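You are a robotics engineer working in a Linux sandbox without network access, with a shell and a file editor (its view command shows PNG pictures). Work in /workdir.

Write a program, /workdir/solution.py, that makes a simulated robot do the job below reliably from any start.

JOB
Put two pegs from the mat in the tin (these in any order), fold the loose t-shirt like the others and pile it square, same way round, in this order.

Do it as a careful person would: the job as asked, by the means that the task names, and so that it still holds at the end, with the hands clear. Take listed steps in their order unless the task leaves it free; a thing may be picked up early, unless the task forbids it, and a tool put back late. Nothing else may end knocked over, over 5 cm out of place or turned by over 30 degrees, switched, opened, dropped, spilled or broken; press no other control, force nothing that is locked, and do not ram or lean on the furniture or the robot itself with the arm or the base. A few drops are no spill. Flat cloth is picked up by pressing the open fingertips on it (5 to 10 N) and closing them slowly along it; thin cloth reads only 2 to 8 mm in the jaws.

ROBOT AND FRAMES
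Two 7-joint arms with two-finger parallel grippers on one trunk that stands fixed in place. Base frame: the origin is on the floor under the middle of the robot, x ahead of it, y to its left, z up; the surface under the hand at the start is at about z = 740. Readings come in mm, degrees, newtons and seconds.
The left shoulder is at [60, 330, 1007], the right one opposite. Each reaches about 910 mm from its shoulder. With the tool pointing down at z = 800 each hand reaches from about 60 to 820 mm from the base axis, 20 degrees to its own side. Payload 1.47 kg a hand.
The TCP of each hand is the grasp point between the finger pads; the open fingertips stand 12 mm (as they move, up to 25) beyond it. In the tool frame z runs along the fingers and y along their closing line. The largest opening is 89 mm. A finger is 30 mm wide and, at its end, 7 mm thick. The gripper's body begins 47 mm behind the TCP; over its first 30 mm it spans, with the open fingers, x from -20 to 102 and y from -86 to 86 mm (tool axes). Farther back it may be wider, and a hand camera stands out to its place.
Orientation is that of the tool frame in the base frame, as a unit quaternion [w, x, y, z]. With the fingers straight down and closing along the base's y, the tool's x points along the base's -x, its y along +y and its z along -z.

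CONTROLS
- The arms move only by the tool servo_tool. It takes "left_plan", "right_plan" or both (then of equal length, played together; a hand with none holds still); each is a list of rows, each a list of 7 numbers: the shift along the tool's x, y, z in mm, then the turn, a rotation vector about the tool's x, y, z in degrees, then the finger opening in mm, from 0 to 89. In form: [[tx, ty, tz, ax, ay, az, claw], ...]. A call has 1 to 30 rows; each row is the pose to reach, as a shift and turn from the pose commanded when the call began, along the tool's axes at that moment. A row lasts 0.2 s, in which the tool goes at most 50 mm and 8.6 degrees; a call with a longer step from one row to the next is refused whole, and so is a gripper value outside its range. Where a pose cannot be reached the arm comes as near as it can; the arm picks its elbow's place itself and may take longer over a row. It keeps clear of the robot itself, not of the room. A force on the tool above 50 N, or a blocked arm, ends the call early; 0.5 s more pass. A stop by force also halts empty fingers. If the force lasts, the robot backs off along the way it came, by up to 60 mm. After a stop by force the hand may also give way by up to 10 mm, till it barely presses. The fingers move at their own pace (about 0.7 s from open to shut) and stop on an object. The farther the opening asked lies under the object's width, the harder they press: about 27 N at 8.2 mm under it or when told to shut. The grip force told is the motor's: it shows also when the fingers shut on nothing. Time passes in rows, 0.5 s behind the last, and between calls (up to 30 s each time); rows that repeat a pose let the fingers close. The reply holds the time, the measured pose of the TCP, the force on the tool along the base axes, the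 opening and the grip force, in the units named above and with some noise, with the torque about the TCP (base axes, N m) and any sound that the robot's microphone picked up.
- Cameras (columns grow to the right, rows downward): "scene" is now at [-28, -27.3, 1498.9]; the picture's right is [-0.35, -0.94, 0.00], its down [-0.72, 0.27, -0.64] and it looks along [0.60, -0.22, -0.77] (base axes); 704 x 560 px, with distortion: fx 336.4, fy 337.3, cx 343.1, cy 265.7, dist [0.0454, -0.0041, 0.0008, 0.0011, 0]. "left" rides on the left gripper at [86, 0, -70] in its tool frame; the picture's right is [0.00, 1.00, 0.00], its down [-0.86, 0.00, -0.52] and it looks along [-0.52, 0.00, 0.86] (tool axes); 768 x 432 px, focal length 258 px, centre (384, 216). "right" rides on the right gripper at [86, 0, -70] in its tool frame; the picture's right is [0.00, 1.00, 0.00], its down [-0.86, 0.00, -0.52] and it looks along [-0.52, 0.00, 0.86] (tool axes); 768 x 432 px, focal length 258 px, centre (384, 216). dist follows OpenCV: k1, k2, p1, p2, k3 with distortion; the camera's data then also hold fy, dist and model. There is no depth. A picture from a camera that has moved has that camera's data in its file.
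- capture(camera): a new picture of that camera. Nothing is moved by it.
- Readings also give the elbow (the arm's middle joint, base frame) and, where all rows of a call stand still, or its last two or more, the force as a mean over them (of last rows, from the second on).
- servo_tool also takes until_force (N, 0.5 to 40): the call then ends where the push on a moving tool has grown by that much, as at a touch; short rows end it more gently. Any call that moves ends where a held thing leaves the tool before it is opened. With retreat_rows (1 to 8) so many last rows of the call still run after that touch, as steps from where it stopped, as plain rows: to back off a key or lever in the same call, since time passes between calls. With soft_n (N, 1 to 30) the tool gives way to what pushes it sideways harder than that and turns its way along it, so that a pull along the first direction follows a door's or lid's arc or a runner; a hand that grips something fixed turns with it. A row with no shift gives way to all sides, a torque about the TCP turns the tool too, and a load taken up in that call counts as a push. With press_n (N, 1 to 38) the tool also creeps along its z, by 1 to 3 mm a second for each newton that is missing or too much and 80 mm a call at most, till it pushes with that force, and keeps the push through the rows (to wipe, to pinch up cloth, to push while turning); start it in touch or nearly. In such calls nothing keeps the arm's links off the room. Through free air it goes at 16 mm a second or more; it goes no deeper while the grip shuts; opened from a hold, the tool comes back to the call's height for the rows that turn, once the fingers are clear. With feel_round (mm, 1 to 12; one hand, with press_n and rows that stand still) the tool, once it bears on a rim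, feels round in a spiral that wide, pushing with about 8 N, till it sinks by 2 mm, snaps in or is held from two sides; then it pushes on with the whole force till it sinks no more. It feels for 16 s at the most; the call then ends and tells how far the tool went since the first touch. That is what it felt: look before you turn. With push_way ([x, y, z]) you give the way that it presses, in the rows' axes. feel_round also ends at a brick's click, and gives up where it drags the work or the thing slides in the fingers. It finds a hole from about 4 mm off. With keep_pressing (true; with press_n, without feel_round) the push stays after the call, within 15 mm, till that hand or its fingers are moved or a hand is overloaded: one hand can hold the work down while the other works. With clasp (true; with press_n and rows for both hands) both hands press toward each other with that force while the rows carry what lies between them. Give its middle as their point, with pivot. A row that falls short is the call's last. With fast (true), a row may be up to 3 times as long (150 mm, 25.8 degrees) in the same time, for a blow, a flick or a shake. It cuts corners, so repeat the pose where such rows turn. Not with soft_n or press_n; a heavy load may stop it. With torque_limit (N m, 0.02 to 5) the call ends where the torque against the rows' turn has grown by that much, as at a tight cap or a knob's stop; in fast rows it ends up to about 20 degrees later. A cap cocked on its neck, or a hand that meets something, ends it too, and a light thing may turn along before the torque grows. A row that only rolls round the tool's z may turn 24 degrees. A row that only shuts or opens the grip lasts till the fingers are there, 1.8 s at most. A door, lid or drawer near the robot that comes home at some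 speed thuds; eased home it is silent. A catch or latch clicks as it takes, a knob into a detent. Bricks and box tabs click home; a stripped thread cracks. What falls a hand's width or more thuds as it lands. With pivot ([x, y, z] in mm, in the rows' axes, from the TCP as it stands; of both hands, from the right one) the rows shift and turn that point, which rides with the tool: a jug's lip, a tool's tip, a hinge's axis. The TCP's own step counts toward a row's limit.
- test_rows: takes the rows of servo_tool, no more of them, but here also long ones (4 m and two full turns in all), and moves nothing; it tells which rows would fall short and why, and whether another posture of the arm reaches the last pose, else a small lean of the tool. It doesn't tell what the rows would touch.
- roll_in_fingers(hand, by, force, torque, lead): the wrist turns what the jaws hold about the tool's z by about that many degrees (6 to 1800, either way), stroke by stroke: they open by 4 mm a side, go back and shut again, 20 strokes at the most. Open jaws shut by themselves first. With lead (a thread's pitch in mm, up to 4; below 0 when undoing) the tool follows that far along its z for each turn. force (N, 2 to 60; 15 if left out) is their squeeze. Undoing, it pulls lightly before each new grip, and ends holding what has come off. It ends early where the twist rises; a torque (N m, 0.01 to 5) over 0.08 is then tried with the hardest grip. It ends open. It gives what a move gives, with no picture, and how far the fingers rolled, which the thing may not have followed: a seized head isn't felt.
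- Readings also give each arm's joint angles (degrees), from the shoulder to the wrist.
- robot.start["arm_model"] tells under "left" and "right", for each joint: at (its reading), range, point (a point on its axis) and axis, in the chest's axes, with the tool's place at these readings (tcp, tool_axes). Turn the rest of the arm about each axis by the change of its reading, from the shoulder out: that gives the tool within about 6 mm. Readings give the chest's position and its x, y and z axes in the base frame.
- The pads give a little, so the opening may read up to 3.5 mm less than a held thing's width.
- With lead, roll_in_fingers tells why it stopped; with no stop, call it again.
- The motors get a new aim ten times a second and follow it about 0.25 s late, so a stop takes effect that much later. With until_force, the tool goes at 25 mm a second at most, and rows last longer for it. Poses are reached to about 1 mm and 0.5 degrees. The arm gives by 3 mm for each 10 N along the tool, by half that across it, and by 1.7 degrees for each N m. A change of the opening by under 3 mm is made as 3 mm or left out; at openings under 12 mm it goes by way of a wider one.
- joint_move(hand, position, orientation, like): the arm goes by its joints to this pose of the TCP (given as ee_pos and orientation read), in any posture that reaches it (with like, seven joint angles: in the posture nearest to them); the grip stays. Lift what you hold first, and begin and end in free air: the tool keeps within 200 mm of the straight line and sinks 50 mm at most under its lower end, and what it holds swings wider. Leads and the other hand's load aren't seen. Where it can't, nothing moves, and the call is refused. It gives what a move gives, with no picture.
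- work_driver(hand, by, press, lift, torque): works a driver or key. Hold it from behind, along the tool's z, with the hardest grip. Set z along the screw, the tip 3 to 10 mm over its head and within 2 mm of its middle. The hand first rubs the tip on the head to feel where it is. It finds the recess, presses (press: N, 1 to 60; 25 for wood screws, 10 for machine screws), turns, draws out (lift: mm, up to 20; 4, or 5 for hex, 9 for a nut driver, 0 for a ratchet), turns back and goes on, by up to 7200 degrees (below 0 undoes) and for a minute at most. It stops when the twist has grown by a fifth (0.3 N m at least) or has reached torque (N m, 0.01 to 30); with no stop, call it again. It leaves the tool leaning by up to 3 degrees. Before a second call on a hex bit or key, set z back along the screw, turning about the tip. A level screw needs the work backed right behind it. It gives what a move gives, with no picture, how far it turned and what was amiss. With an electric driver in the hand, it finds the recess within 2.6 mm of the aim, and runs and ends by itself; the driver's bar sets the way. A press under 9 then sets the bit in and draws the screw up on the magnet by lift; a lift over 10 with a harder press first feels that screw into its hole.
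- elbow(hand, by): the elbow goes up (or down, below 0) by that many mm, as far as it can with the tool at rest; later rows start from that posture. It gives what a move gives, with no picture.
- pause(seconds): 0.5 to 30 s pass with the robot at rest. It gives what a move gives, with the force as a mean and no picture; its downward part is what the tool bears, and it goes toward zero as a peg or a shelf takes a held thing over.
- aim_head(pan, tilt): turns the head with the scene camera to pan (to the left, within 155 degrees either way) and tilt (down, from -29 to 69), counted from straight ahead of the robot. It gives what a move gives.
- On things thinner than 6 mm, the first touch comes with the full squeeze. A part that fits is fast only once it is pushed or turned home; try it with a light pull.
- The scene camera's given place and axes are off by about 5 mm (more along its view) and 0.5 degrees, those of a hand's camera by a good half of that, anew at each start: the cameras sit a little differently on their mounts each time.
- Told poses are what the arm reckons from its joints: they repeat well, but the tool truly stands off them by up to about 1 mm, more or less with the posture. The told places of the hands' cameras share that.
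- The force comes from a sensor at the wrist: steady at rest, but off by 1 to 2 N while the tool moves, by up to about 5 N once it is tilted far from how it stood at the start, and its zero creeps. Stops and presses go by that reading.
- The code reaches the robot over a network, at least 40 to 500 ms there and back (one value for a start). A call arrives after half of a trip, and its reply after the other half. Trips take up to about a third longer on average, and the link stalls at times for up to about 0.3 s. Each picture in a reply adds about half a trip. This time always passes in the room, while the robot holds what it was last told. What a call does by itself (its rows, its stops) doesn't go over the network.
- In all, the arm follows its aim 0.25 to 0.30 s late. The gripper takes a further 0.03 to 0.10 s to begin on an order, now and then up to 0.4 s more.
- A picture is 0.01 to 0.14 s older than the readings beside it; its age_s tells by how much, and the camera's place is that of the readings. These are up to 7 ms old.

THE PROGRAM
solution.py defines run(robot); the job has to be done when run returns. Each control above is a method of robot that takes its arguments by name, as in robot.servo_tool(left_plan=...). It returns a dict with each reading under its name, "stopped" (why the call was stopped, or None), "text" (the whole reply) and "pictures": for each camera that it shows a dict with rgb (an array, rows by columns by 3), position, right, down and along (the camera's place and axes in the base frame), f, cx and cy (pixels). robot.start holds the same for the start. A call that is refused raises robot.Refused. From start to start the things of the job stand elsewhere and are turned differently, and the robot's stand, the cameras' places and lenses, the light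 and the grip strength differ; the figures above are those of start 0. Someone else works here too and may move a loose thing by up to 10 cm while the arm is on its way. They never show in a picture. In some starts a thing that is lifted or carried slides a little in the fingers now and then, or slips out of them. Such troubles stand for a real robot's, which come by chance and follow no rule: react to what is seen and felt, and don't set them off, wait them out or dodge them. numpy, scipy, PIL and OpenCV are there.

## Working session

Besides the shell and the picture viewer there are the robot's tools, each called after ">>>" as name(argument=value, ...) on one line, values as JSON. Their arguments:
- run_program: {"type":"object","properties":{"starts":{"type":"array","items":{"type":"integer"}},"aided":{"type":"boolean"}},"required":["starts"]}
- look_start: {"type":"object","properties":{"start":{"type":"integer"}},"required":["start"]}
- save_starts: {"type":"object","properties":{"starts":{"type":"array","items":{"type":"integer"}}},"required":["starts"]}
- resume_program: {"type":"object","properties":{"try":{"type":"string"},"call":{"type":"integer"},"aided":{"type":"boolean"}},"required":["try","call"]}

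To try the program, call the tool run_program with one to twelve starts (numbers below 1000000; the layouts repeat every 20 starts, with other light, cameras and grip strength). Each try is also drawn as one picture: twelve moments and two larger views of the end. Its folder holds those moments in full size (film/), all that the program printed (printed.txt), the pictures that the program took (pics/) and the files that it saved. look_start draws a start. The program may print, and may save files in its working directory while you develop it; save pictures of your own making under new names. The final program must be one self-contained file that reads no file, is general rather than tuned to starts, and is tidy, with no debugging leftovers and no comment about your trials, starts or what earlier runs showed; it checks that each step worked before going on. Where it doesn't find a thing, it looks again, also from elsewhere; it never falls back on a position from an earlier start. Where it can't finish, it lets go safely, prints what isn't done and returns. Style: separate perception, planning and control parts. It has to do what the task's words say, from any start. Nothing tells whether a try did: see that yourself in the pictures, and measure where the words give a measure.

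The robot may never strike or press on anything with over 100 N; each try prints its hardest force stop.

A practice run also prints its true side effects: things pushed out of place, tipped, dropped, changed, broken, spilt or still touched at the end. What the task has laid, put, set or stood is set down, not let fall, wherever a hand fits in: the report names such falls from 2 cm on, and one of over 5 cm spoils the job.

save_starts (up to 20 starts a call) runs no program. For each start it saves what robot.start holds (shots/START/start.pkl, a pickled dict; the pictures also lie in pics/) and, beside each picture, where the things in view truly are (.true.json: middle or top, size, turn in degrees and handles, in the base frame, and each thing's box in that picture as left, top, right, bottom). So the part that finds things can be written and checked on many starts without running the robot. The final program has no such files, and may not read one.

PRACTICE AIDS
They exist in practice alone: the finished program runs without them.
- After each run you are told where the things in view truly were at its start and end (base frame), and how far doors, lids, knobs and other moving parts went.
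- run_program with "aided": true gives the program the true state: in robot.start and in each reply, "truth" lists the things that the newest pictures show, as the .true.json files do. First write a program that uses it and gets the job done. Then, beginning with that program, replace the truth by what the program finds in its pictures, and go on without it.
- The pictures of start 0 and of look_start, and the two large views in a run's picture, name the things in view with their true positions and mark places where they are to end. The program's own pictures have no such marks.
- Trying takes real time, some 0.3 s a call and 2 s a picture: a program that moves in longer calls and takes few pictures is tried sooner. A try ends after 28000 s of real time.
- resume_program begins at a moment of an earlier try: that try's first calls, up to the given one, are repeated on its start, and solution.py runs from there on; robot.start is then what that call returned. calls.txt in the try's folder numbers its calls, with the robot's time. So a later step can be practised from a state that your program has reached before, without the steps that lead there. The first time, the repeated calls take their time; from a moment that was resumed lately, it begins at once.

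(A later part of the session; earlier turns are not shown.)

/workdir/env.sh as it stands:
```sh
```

View /workdir/pics/t.jpg

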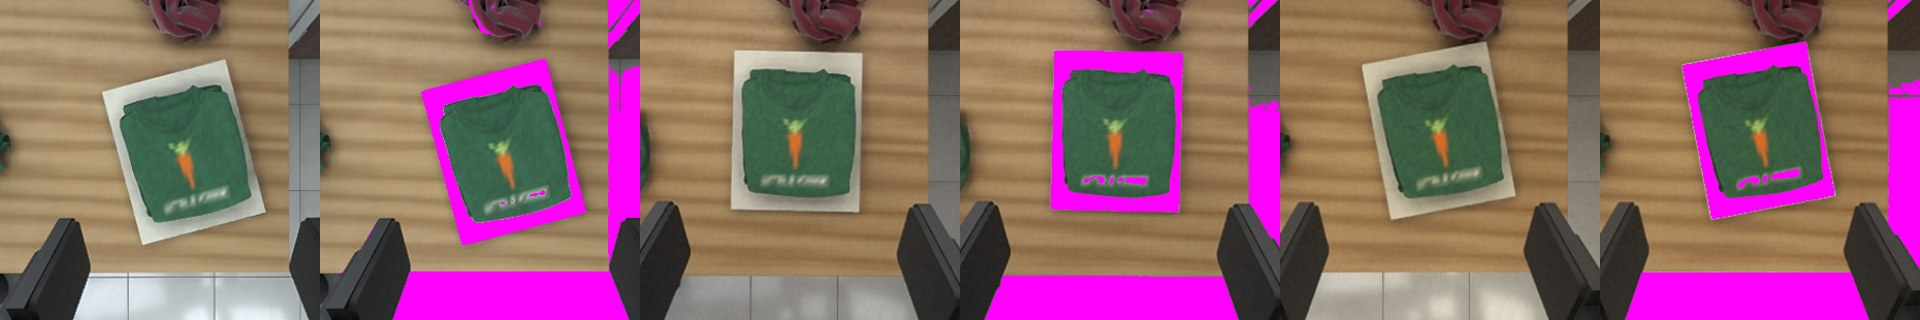

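```bash
cd /workdir && . ./env.sh && ls -la . parts dev && wc -l parts/*.py
```

```text
.:
total 56
drwxr-xr-x 11 agent agent 4096 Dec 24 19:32 .
drwxr-xr-x 22 root  root  4096 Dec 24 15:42 ..
drwxr-xr-x  3 agent agent 4096 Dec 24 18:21 dev
-rw-r--r--  1 agent agent   64 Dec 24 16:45 env.sh
drwxr-xr-x  2 agent agent 4096 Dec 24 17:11 parts
drwxr-xr-x  2 agent agent 4096 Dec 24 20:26 pics
drwxr-xr-x 61 agent agent 4096 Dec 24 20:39 runs
drwxr-xr-x 22 agent agent 4096 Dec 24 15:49 shots
drwxr-xr-x  2 agent agent 4096 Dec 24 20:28 sim
-rw-r--r--  1 agent agent 2592 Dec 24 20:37 solution.py
drwxr-xr-x  2 agent agent 4096 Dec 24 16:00 stamps
drwxr-xr-x  3 agent agent 4096 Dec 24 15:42 start0
drwxr-xr-x  4 agent agent 4096 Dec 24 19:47 tmp

dev:
total 112
drwxr-xr-x  3 agent agent  4096 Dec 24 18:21 .
drwxr-xr-x 11 agent agent  4096 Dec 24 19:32 ..
drwxr-xr-x  2 agent agent  4096 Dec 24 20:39 __pycache__
-rw-r--r--  1 agent agent  8055 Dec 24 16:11 base.py
-rw-r--r--  1 agent agent    53 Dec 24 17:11 build.sh
-rw-r--r--  1 agent agent 43276 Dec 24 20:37 core.py
-rw-r--r--  1 agent agent  1116 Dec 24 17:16 dry.py
-rw-r--r--  1 agent agent   531 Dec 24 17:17 ed.py
-rw-r--r--  1 agent agent  7281 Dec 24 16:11 ex.py
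-rw-r--r--  1 agent agent  1909 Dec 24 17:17 fake.py
-rw-r--r--  1 agent agent  1588 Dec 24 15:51 geo.py
-rw-r--r--  1 agent agent  4059 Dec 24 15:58 lib.py
-rw-r--r--  1 agent agent   941 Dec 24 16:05 mont.py
-rw-r--r--  1 agent agent  3991 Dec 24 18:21 spy.py
-rw-r--r--  1 agent agent  1313 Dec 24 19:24 strip.py
-rw-r--r--  1 agent agent   663 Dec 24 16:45 tops.py

parts:
total 56
drwxr-xr-x  2 agent agent  4096 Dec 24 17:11 .
drwxr-xr-x 11 agent agent  4096 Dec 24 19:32 ..
-rw-r--r--  1 agent agent  2068 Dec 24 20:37 1_geometry.py
-rw-r--r--  1 agent agent 11345 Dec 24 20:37 2_perception.py
-rw-r--r--  1 agent agent  6990 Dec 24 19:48 3_planning.py
-rw-r--r--  1 agent agent  7209 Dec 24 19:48 4_control.py
-rw-r--r--  1 agent agent 15664 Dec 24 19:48 5_job.py
   79 parts/1_geometry.py
  272 parts/2_perception.py
  161 parts/3_planning.py
  141 parts/4_control.py
  307 parts/5_job.py
  960 total
```

```bash
cd /workdir && cat parts/1_*.py parts/2_*.py
```

```text
"""Puts two pegs in the tin, then spreads, folds and piles the loose t-shirt.

Lengths are in mm, angles in degrees, places in the robot's base frame.
"""
import math
from collections import namedtuple

import cv2
import numpy as np
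from scipy import ndimage
from scipy.spatial.transform import Rotation

HANDS = ("left", "right")
SIDE = {"left": 1.0, "right": -1.0}
SHOULDER = {"left": np.array([60.0, 330.0, 1007.0]), "right": np.array([60.0, -330.0, 1007.0])}
TABLE_Z = 740.0
TABLE_NEAR, TABLE_RIGHT = 280.0, -1020.0
BOARD_TOP = 8.0
TIN_RIM = 48.0
PEG_TOP = 22.0

# Half of a flat t-shirt as (u, v): u runs across it, v from the top of the collar to the hem.
SHIRT_HALF = np.array([(0, 17), (20, 15), (40, 9), (57, 0), (148, 43), (270, 127), (216, 214), (177, 204),
                       (175, 460), (0, 460)], float)
SHIRT_LENGTH = 460.0
BODY_HALF = 175.0
PRINT_V = 135.0


class Mishap(Exception):
    """A step did not go as planned, so the scene has to be looked at again."""


# ------------------------------------------------------------------ geometry

def unit(v):
    v = np.asarray(v, float)
    return v / max(np.linalg.norm(v), 1e-9)


def length(v):
    return float(np.linalg.norm(v))


def way(angle):
    return np.array([math.cos(math.radians(angle)), math.sin(math.radians(angle))])


def heading(v):
    return math.degrees(math.atan2(v[1], v[0]))


def wrap(angle, period=360.0):
    return (angle + period / 2) % period - period / 2


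def across(v):
    return np.array([-v[1], v[0]])


def at(xy, z):
    return np.array([xy[0], xy[1], z], float)


class Frame:
    """A place and a heading on the table: v runs along the heading, u to its left."""

    def __init__(self, origin, angle):
        self.origin, self.angle = np.asarray(origin, float), float(angle)
        self.v = way(angle)
        self.u = across(self.v)

    def world(self, uv):
        return self.origin + np.asarray(uv, float) @ np.array([self.u, self.v])

    def local(self, xy):
        return (np.asarray(xy, float) - self.origin) @ np.array([self.u, self.v]).T


# ---------------------------------------------------------------- perception

GRID_X, GRID_Y, CELL = 1000.0, 300.0, 2.0
GRID_SHAPE = (430, 700)

Box = namedtuple("Box", "frame width depth")
Pile = namedtuple("Pile", "frame width depth top")
Pattern = namedtuple("Pattern", "marks edge inside")
Fit = namedtuple("Fit", "frame error")


def to_world(cells):
    cells = np.asarray(cells, float)
    return np.stack([GRID_X - cells[..., 1] * CELL, GRID_Y - cells[..., 0] * CELL], -1)


def to_cells(points):
    points = np.asarray(points, float)
    return np.stack([(GRID_Y - points[..., 1]) / CELL, (GRID_X - points[..., 0]) / CELL], -1)


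GRID = to_world(np.stack(np.meshgrid(np.arange(GRID_SHAPE[1]), np.arange(GRID_SHAPE[0])), -1))


def project(picture, points):
    """Pixels at which a hand camera shows these points."""
    d = np.asarray(points, float) - picture["position"]
    depth = np.maximum(d @ np.asarray(picture["along"]), 1e-3)
    x, y = d @ np.asarray(picture["right"]) / depth, d @ np.asarray(picture["down"]) / depth
    if "dist" in picture:
        k1, k2, p1, p2, k3 = picture["dist"]
        r2 = np.minimum(x * x + y * y, 4.0)
        k = 1 + k1 * r2 + k2 * r2 ** 2 + k3 * r2 ** 3
        x, y = x * k + 2 * p1 * x * y + p2 * (r2 + 2 * x * x), y * k + p1 * (r2 + 2 * y * y) + 2 * p2 * x * y
    return np.stack([x * picture["f"] + picture["cx"], y * picture.get("fy", picture["f"]) + picture["cy"]], -1)


class View:
    """A picture as seen from straight above, true to scale at the height z."""

    def __init__(self, picture, z):
        self.z, self.eye = z, np.asarray(picture["position"], float)
        pixels = project(picture, np.dstack([GRID, np.full(GRID_SHAPE, z)])).clip(-1e4, 1e4).astype(np.float32)
        self.rgb = cv2.remap(np.ascontiguousarray(picture["rgb"]), pixels, None, cv2.INTER_LINEAR)
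        self.r, self.g, self.b = np.moveaxis(cv2.GaussianBlur(self.rgb, (0, 0), 0.7).astype(np.float32), -1, 0)

    def green(self):
        core = (self.g > 1.16 * self.r + 2) & (self.g > 1.02 * self.b)
        return grown(core, 4) & (self.g > self.r)

    def blue(self):
        return (self.b > 1.2 * self.r + 8) & (self.b > 1.1 * self.g)

    def yellow(self):
        return (self.b < 0.47 * self.g) & (self.g > 0.62 * self.r) & (self.r > self.g) & (self.r > 70)

    def orange(self):
        return (self.r > 1.55 * self.g) & (self.r > 2 * self.b) & (self.r > 70)

    def pale(self):
        return (self.b > 0.76 * self.r) & (self.r > 0.9 * self.g) & (self.r > 100)

    def shown_at(self, points):
        """Where points at other heights appear in this view."""
        d = np.asarray(points, float) - self.eye
        return self.eye[:2] + d[..., :2] * (self.z - self.eye[2]) / d[..., 2:]


def disc(radius):
    size = 2 * int(round(radius / CELL)) + 1
    return cv2.getStructuringElement(cv2.MORPH_ELLIPSE, (size, size))


def grown(mask, radius):
    return cv2.dilate(mask.astype(np.uint8), disc(radius)) > 0


def shrunk(mask, radius):
    return cv2.erode(mask.astype(np.uint8), disc(radius)) > 0


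def blobs(mask, least_area):
    """The connected parts of a mask, largest first."""
    labels, _ = ndimage.label(mask)
    areas = np.bincount(labels.ravel())[1:] * CELL ** 2
    return [labels == i + 1 for i in np.argsort(-areas) if areas[i] >= least_area]


def hull_mask(points):
    mask = np.zeros(GRID_SHAPE, np.uint8)
    cv2.fillConvexPoly(mask, cv2.convexHull(np.round(to_cells(points)).astype(np.int32)), 1)
    return mask > 0


def outline(mask):
    contours, _ = cv2.findContours(mask.astype(np.uint8), cv2.RETR_EXTERNAL, cv2.CHAIN_APPROX_NONE)
    return to_world(max(contours, key=len)[:, 0])


def sample(image, points):
    cells = to_cells(points)
    return ndimage.map_coordinates(image, [cells[..., 1], cells[..., 0]], order=1, mode="nearest")


def signed_distance(mask):
    """Distance to the mask's edge, below zero inside it."""
    inside, outside = (cv2.distanceTransform(m.astype(np.uint8), cv2.DIST_L2, 5) for m in (mask, ~mask))
    return np.where(mask, 0.5 - inside, outside - 0.5) * CELL


def bounding_box(points, near_angle=None):
    """Smallest rectangle round the points, headed along its long side or nearest to a given angle."""
    centre, (depth, width), angle = cv2.minAreaRect(np.asarray(points, np.float32))
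    turns = int(width > depth) if near_angle is None else round((near_angle - angle) / 90.0)
    if turns % 2:
        depth, width = width, depth
    return Box(Frame(centre, wrap(angle + 90.0 * turns)), width + CELL, depth + CELL)


def box_corners(box, margin=0.0):
    half = np.array([box.width / 2 + margin, box.depth / 2 + margin])
    return box.frame.world(half * [(-1, -1), (1, -1), (1, 1), (-1, 1)])


def find_tin(picture):
    view = View(picture, TABLE_Z + TIN_RIM)
    for blob in blobs(grown(shrunk(view.yellow(), 2), 2), 3500):
        box = bounding_box(GRID[blob], 0.0)
        if 100 < box.width < 150 and 100 < box.depth < 150:
            return box
    return None


def find_pegs(picture):
    view = View(picture, TABLE_Z + PEG_TOP)
    blue = view.blue()
    boxes = [bounding_box(GRID[blob & blue]) for blob in blobs(grown(blue, 4), 700)]
    return [box for box in boxes if 45 < box.depth < 100 and box.width < 45]


def cloth_blobs(view, pile=None):
    """Outlines of green cloth with their prints filled in, leaving out the pile if it is given."""
    mask = view.green()
    if pile is not None:
        corners = box_corners(pile, 8.0)
        mask &= ~hull_mask(view.shown_at([at(c, z) for c in corners for z in (TABLE_Z + 8, pile.top)]))
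    return [ndimage.binary_fill_holes(blob) for blob in blobs(grown(shrunk(mask, 2), 2), 2500)]


def find_motif(view, mask):
    """Middle of the orange motif on the shirt's chest."""
    found = blobs(view.orange() & grown(mask, 2), 300)
    return GRID[found[0]].mean(0) if found else None


def find_folded(picture, z):
    """The folded shirt that lies on the pale board: its box, headed to the collar, and its motif."""
    view = View(picture, z)
    for mask in cloth_blobs(view):
        motif = find_motif(view, mask)
        lettering = view.pale() & shrunk(mask, 4)
        on_board = view.pale()[grown(mask, 16) & ~grown(mask, 8)].mean() > 0.3
        if on_board and motif is not None and lettering.any():
            return bounding_box(GRID[mask], heading(motif - np.median(GRID[lettering], 0))), at(motif, z)
    return None


def find_board(picture, near):
    """The pale board under the pile, headed like the frame `near`, which has to be roughly on it."""
    view = View(picture, TABLE_Z + BOARD_TOP)
    around = (np.linalg.norm(GRID - near.origin, axis=2) < 300) & (GRID[..., 0] > TABLE_NEAR + 6) & (GRID[..., 1] > TABLE_RIGHT + 6)
    parts = blobs(grown(shrunk(view.pale() & around, 2), 2), 900)
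    box = bounding_box(GRID[np.any(parts, 0)], near.angle) if parts else None
    return box if box and 200 < box.width < 300 and 260 < box.depth < 360 else None


def crossing(eyes, points):
    """The point nearest to the lines of sight from the eyes through the points."""
    normals = [np.eye(3) - np.outer(unit(p - e), unit(p - e)) for e, p in zip(eyes, points)]
    return np.linalg.solve(sum(normals), sum(n @ e for n, e in zip(normals, eyes)))


def tip_at(mask, point, radius=40.0):
    """A point of the outline with the direction that leads into the cloth."""
    cloth = GRID[mask]
    return point, unit(cloth[np.linalg.norm(cloth - point, axis=1) < radius].mean(0) - point)


def sharp_tips(mask):
    """Corners that stick out of the cloth's outline, sharpest first."""
    edge = outline(mask)
    fill = sum(sample(cv2.filter2D(mask.astype(np.float32), -1, disc(r) / disc(r).sum()), edge) for r in (20, 40))
    tips = []
    for point in edge[np.argsort(fill)]:
        if all(length(point - tip) > 50 for tip in tips):
            tips.append(point)
            if len(tips) == 6:
                break
    return [tip_at(mask, tip) for tip in tips]


def farthest_tip(mask, origin):
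    edge = outline(mask)
    return tip_at(mask, edge[np.argmax(np.linalg.norm(edge - origin, axis=1))])


def both_halves(points):
    points = np.asarray(points, float)
    return np.vstack([points * [-1, 1], points])


def along_edge(corners, count):
    return np.vstack([np.linspace(a, b, count) for a, b in zip(corners, corners[1:])])


def flank_pattern(side):
    """A sleeve and the side seam below it."""
    edge = np.vstack([along_edge([(205, 82), *SHIRT_HALF[5:8]], 5), along_edge([(177, 220), (175, 390)], 12)])
    marks, inside = [SHIRT_HALF[7], (175, 380)], [(200, 150), (150, 120), (140, 260), (155, 340)]
    return Pattern(*(np.array(points, float) * (side, 1) for points in (marks, edge, inside)))


HEM = Pattern(np.array([(176.0, 380.0), (-100.0, 460.0)]), both_halves(along_edge([(177, 320), SHIRT_HALF[8], (10, 460)], 8)),
              both_halves([(50, 420), (130, 420), (50, 330), (130, 330)]))
BODY = Pattern(HEM.marks, np.vstack([both_halves(along_edge([*SHIRT_HALF[1:4], (100, 20)], 3)), HEM.edge]),
               both_halves([(60, v) for v in (80, 180, 280, 380)]))
FLANKS = {side: flank_pattern(side) for side in (1, -1)}


def misfit(distance, pattern, poses):
    """Mean gap between a pattern and the cloth's outline; a pose is the place of the pattern's middle and its angle."""
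    turn = np.radians(poses[:, 2:])

    def gaps(points):
        u, v = (points - pattern.edge.mean(0)).T
        x, y = poses[:, :1] + v * np.cos(turn) - u * np.sin(turn), poses[:, 1:2] + v * np.sin(turn) + u * np.cos(turn)
        return sample(distance, np.stack([x, y], -1))

    return np.minimum(np.abs(gaps(pattern.edge)), 12).mean(1) + np.clip(gaps(pattern.inside), 0, 20).mean(1)


def fit_pattern(mask, pattern, frames, reach=4.0):
    """The shirt's frame, near one of those given, in which the pattern fits the outline best, and the misfit."""
    distance, middle = signed_distance(mask), pattern.edge.mean(0)
    guesses = np.array([[*frame.world(middle), frame.angle] for frame in frames])
    steps = np.stack(np.meshgrid(*[np.arange(-2, 3)] * 3), -1).reshape(-1, 3) * [1, 1, 0.3]
    fits = []
    for pose in guesses[np.argsort(misfit(distance, pattern, guesses))[:8]]:
        for size in (reach, reach, reach / 2, reach / 4, reach / 8):
            poses = pose + steps * size
            errors = misfit(distance, pattern, poses)
            pose = poses[np.argmin(errors)]
        fits.append((errors.min(), tuple(pose)))
    error, (x, y, angle) = min(fits)
    return Fit(Frame(Frame((x, y), angle).world(-middle), wrap(angle)), error)


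def find_part(mask, pattern):
    """Tries the pattern's two marks on all pairs of points of the outline that are as far apart."""
    edge = outline(mask)[::2]
    first, second = pattern.marks
    pairs = np.argwhere(np.abs(np.linalg.norm(edge[None] - edge[:, None], axis=2) - length(second - first)) < 2.5)
    angles = [heading(edge[b] - edge[a]) - heading((second - first)[::-1]) for a, b in pairs]
    frames = [Frame(Frame(edge[a], angle).world(-first), angle) for (a, _), angle in zip(pairs, angles)]
    return fit_pattern(mask, pattern, frames) if frames else Fit(None, math.inf)


def is_face_up(view, mask, frame):
    motif = find_motif(view, mask)
    return motif is not None and length(frame.local(motif) - (0, PRINT_V)) < 45
```

```bash
cd /workdir && cat parts/3_*.py parts/4_*.py
```

```text
# ------------------------------------------------------------------ planning

TOOL_DOWN = np.diag([1.0, -1.0, -1.0])
WRIST_NEAREST, WRIST_REACH = 180.0, 622.0
FOLD_HALF = 109.0
SLEEVE_V = 160.0

Grip = namedtuple("Grip", "spot inward opening lean", defaults=[None])


def lean_matrix(lean):
    return Rotation.from_rotvec([lean[1], -lean[0], 0.0], degrees=True).as_matrix()


def finger_axis(lean):
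    return lean_matrix(lean) @ [0.0, 0.0, -1.0]


def tool_matrix(yaw, lean):
    """The tool's axes when it is turned by `yaw` and its fingers then lean along the vector `lean`."""
    return lean_matrix(lean) @ Rotation.from_euler("z", yaw, degrees=True).as_matrix() @ TOOL_DOWN


def tip_length(opening):
    """How far the fingertips stand beyond the TCP."""
    return 25.0 - 13.0 * ((opening + 10.0) ** 2 - 100.0) / 9701.0


def wrist_distance(hand, point, lean):
    along = finger_axis(lean)
    d = point - 247.0 * along - SHOULDER[hand]
    axial = d @ along
    return math.hypot(length(d - axial * along) - 76.0, axial)


def reach_lean(hand, point, wish=(0.0, 0.0), beyond=0.0):
    """The lean nearest to the wish with which the TCP, or a point so far beyond it, gets to the point."""
    out = unit((point - SHOULDER[hand])[:2])

    def distance(lean):
        return wrist_distance(hand, point - beyond * finger_axis(lean), lean)

    if distance(wish) < WRIST_NEAREST:
        out = -out
    leans = [wish + angle * out for angle in range(0, 91, 3)]
    for lean in leans:
        if WRIST_NEAREST <= distance(lean) <= WRIST_REACH:
            return lean
    return min(leans, key=distance)


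def forward_lean(tips, forward, least):
    """A lean of at least so much along `forward`, with as little sideways as lets the right hand get there."""
    leans = [ahead * forward + aside * across(forward) for aside in range(0, -46, -3) for ahead in np.arange(least, max(least, 60) + 1, 3)]
    return next((lean for lean in leans if wrist_distance("right", tips - finger_axis(lean) * tip_length(0), lean) <= WRIST_REACH),
                reach_lean("right", tips))


def natural_yaw(hand, point):
    return heading(np.asarray(point[:2]) - SHOULDER[hand][:2])


def jaw_yaw(hand, point, closing, prefer=None):
    """A yaw within the wrist's range at which the jaws close along the heading `closing`."""
    middle = natural_yaw(hand, point)
    first = middle + wrap(closing + 90.0 - middle, 180.0)
    options = [yaw for yaw in (first - 180, first, first + 180) if abs(yaw - middle) < 135]
    return min(options, key=lambda yaw: abs(yaw - (middle if prefer is None else prefer)))


def pinch_posture(hand, grip):
    """Closing direction and lean that put both fingertips on the table at the grip; None if out of reach."""
    point = at(grip.spot, TABLE_Z + 25)
    if grip.lean is not None and wrist_distance(hand, point, grip.lean) <= WRIST_REACH:
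        return grip.inward, grip.lean
    options = []
    for turn in range(-90, 90, 10):
        inward = way(heading(grip.inward) + turn)
        side = across(inward) * math.copysign(1, across(inward) @ (point - SHOULDER[hand])[:2])
        for angle in range(0, 43, 3):
            if wrist_distance(hand, point, angle * side) <= WRIST_REACH:
                options.append((angle + 0.5 * abs(turn), turn, inward, angle * side))
                break
    return min(options, key=lambda option: option[:2])[2:] if options else None


def tip_grip(tip, inset, opening):
    """A grip that gathers a corner of the cloth from its sides."""
    point, inward = tip
    return Grip(point + inset * inward, across(inward), opening)


def edge_grip(mask, point, inward, opening, margin=3.0):
    """A grip just inside the cloth's edge where the line through the point crosses it."""
    line = point + np.arange(-40.0, 60.0)[:, None] * inward
    edge = line[np.argmax(sample(mask.astype(np.float32), line) > 0.5)]
    return Grip(edge + (opening / 2 + margin) * inward, inward, opening)


def sleeve_grip(mask, frame, side, flat):
    """A grip on a flat sleeve's lower corner, from which the other sleeve hangs lowest, or on a rumpled one's end."""
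    if flat:
        return tip_grip((frame.world(SHIRT_HALF[6] * (side, 1)), -0.37 * side * frame.u - 0.93 * frame.v), 24, 34)
    edge = outline(mask & (GRID[..., 0] > TABLE_NEAR + 15))
    u, v = frame.local(edge).T
    return tip_grip(tip_at(mask, edge[np.argmax(side * u - 2 * np.maximum(np.abs(v - 145) - 75, 0))]), 17, 34)


def sleeve_grips(view, mask):
    """Grips with which the shirt, laid toward the robot, comes to lie face down; maybe the right hand's alone."""
    fits = {side: find_part(mask, pattern) for side, pattern in FLANKS.items()}
    seen = min(fits, key=lambda side: fits[side].error)
    frame, error = fits[seen]
    if error > 7.5:
        return None
    if error > 4.0 or sample(signed_distance(mask), frame.world([(-125 * seen, 80)]))[0] > 0:
        return {"right": sleeve_grip(mask, frame, seen, error < 4.0)}
    wearers_left = 1 if is_face_up(view, mask, frame) else -1
    sides = {"right": wearers_left, "left": -wearers_left}
    grips = {hand: sleeve_grip(mask, frame, side, side == seen) for hand, side in sides.items()}
    if grips["left"].spot[1] > grips["right"].spot[1] + 150 and pinch_posture("left", grips["left"]):
        return grips
    return {"right": grips["right"]}


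def hem_grips(frame, inset=(0.0, 0.0)):
    """A grip on each end of the hem, closing along the corner's diagonal."""
    corners = {hand: (SIDE[hand] * (BODY_HALF - 17 - inset[0]), SHIRT_LENGTH - 17 - inset[1]) for hand in HANDS}
    return {hand: Grip(frame.world(corners[hand]), unit(-SIDE[hand] * frame.u - frame.v), 28.0) for hand in HANDS}


def lay_line(tin, pile, half_span):
    """The y along which the shirt is laid, clear of the tin and with the right hand clear of the pile."""
    from_tin = box_corners(tin)[:, 1].min() - 215 if tin is not None else -360.0
    return float(max(min(from_tin, -325.0), box_corners(pile)[:, 1].max() + half_span + 45))


def left_reach(y, z, lean):
    """The largest x at which the left hand's fingertips get to this y and z with that much lean."""
    for x in range(760, 500, -5):
        tips = np.array([x, y, z])
        outward = lean * way(natural_yaw("left", tips))
        if wrist_distance("left", tips - finger_axis(outward) * tip_length(0), outward) <= WRIST_REACH:
            break
    return float(x)


def flap_grip(mask, frame, side):
    """A grip on the middle of a sleeve's end."""
    u, v = frame.local(GRID[mask]).T
    edge = (side * u[np.abs(v - SLEEVE_V) < 8]).max(initial=0)
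    return Grip(frame.world((side * (edge - 16), SLEEVE_V)), -side * frame.u, 26.0)


def corner_grip(mask, outward, inset, opening):
    """A grip that closes along the diagonal of the cloth's outermost corner in that direction."""
    edge = outline(mask)
    reach = edge @ unit(outward)
    return Grip(edge[reach > reach.max() - 3].mean(0) - inset * unit(outward), -unit(outward), opening)


# ------------------------------------------------------------------- control

class Arms:
    """Moves the hands through poses given as place, yaw, lean and opening."""

    def __init__(self, robot):
        self.robot = robot
        self.reply = robot.start
        self.claw = {hand: self.gap(hand) for hand in HANDS}

    def position(self, hand):
        return np.array(self.reply[hand + "_ee_pos"], float)

    def matrix(self, hand):
        w, x, y, z = self.reply[hand + "_orientation"]
        return Rotation.from_quat([x, y, z, w]).as_matrix()

    def fingertips(self, hand):
        return self.position(hand) + self.matrix(hand)[:, 2] * tip_length(self.gap(hand))

    def gap(self, hand):
        return self.reply[hand + "_finger_gap"]

    def span(self):
        return length(self.fingertips("left") - self.fingertips("right"))

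    def holds(self, hand):
        return self.claw[hand] == 0 and self.gap(hand) > 1.0

    def state(self, hand):
        """x, y, z, yaw, lean along x, lean along y and opening."""
        m = self.matrix(hand)
        lean = unit(m[:2, 2]) * math.degrees(math.acos(np.clip(-m[2, 2], -1, 1)))
        yaw = heading((lean_matrix(lean).T @ m)[:, 0])
        rough = natural_yaw(hand, self.position(hand)) + SIDE[hand] * self.reply[hand + "_joint angles"][6]
        return np.r_[self.position(hand), rough + wrap(yaw - rough), lean, self.claw[hand]]

    def yaw(self, hand):
        return self.state(hand)[3]

    def picture(self, camera):
        return self.robot.capture(camera=camera)["pictures"][camera]

    def move(self, *legs, **options):
        """Goes through legs, each a dict of the hands' goals and maybe its least number of "rows"."""
        hands = [hand for hand in HANDS if any(hand in leg for leg in legs)]
        scale = 3.0 if options.get("fast") else 1.0
        now = {hand: self.state(hand) for hand in hands}
        holding = [hand for hand in HANDS if self.holds(hand)]
        path = []
        for leg in legs:
            goal = {hand: self._goal(hand, now[hand], **leg.get(hand, {})) for hand in hands}
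            count = leg.get("rows", 1)
            for change in (goal[hand] - now[hand] for hand in hands):
                turn = abs(change[3]) + length(change[4:6])
                count = max(count, math.ceil(length(change[:3]) / (49.0 * scale)), math.ceil(turn / (8.4 * scale)))
            path += [{hand: now[hand] + (goal[hand] - now[hand]) * (i + 1) / count for hand in hands} for i in range(count)]
            now = goal
        for first in range(0, len(path), 28):
            part = path[first:first + 28]
            plans = {hand + "_plan": self._rows(hand, [states[hand] for states in part]) for hand in hands}
            self.reply = self.robot.servo_tool(**plans, **options)
            self.claw.update({hand: part[-1][hand][6] for hand in hands})
            stopped = self.reply["stopped"]
            if any(self.claw[hand] == 0 and not self.holds(hand) for hand in holding):
                raise Mishap("something slipped out of the fingers")
            if stopped and "until_force" in options and "left the tool" not in stopped:
                return
            if stopped or "out of reach" in self.reply["text"]:
                raise Mishap(stopped or "a pose was out of reach")

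    @staticmethod
    def _goal(hand, state, tcp=None, tips=None, yaw=None, lean=None, wish=(0.0, 0.0), claw=None):
        """A place is that of the TCP or of the fingertips; with no lean given the hand keeps as near the wish as it can."""
        goal = state.copy()
        if yaw is not None:
            goal[3] = yaw
        if claw is not None:
            goal[6] = claw
        if lean is not None:
            goal[4:6] = lean
        if tcp is not None or tips is not None:
            place, beyond = (np.asarray(tcp, float), 0.0) if tips is None else (tips, tip_length(goal[6]))
            if lean is None:
                goal[4:6] = reach_lean(hand, place, wish, beyond)
            goal[:3] = place - beyond * finger_axis(goal[4:6])
        return goal

    def _rows(self, hand, states):
        origin, axes = self.position(hand), self.matrix(hand)
        rows = []
        for s in states:
            turn = Rotation.from_matrix(axes.T @ tool_matrix(s[3], s[4:6])).as_rotvec(degrees=True)
            rows.append([float(v) for v in (*(axes.T @ (s[:3] - origin)), *turn, np.clip(s[6], 0, 89))])
        return rows

    def swing_to(self, hand, tcp, yaw, lean):
        """Goes by the joints into the posture with the elbow up and the wrist in mid range."""
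        out = natural_yaw(hand, tcp)
        like = [-SIDE[hand] * out, 0, 0, 100, 0, 70, SIDE[hand] * (yaw - out)]
        x, y, z, w = Rotation.from_matrix(tool_matrix(yaw, lean)).as_quat()
        self.reply = self.robot.joint_move(hand=hand, position=[float(v) for v in tcp],
                                           orientation=[float(v) for v in (w, x, y, z)], like=[float(v) for v in like])

    def shifted(self, hand, shift, **goal):
        """The goal that shifts a hand and keeps its lean."""
        return dict(tcp=self.position(hand) + shift, lean=self.state(hand)[4:6], **goal)

    def pinch(self, grips, surface=TABLE_Z, prefer=None, anchored=True):
        """Presses the open fingertips on the cloth and closes them; if anchored, the inner finger stays put."""
        over, down, slide = {}, {}, {}
        for hand, grip in grips.items():
            posture = pinch_posture(hand, grip)
            if posture is None or grip.spot[0] < TABLE_NEAR + 5:
                raise Mishap("the cloth is out of the %s hand's reach" % hand)
            inward, lean = posture
            tilt = math.radians(length(lean))
            tips = at(grip.spot + unit(lean) * min(8.0, length(lean)), surface + 8 + 15 * math.sin(tilt))
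            yaw = jaw_yaw(hand, tips, heading(inward), (prefer or {}).get(hand))
            over[hand] = dict(tips=tips + [0, 0, 70], yaw=yaw, lean=lean, claw=grip.opening)
            down[hand] = dict(tips=tips, lean=lean)
            slide[hand] = at(inward, 0) * (grip.opening / 2 if anchored else 1.5)
        self.move(over, {"rows": 1}, fast=True)
        self.move(down, {"rows": 1})
        for hand, grip in grips.items():
            closing = [{hand: self.shifted(hand, slide[hand] * share, claw=claw)}
                       for share, claw in ((0.25, grip.opening * 0.75), (0.5, max(grip.opening * 0.5, 12)), (1.0, 0))]
            closing[-1]["rows"] = 1
            downward = [float(v) for v in self.matrix(hand).T @ [0, 0, -1.0]]
            self.move({"rows": 3}, *closing, {"rows": 1}, press_n=7, push_way=downward)
            if not self.holds(hand):
                raise Mishap("the %s hand caught no cloth" % hand)

    def let_go(self, hands, opening=28.0):
        """Opens the fingers and draws them back and up."""
        def back(hand, along, up):
            return dict(tips=self.fingertips(hand) - along * self.matrix(hand)[:, 2] + (0, 0, up), wish=self.state(hand)[4:6])

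        self.move({hand: dict(claw=opening) for hand in hands}, {hand: back(hand, 30, 0) for hand in hands},
                  {hand: back(hand, 50, 25) for hand in hands})
```

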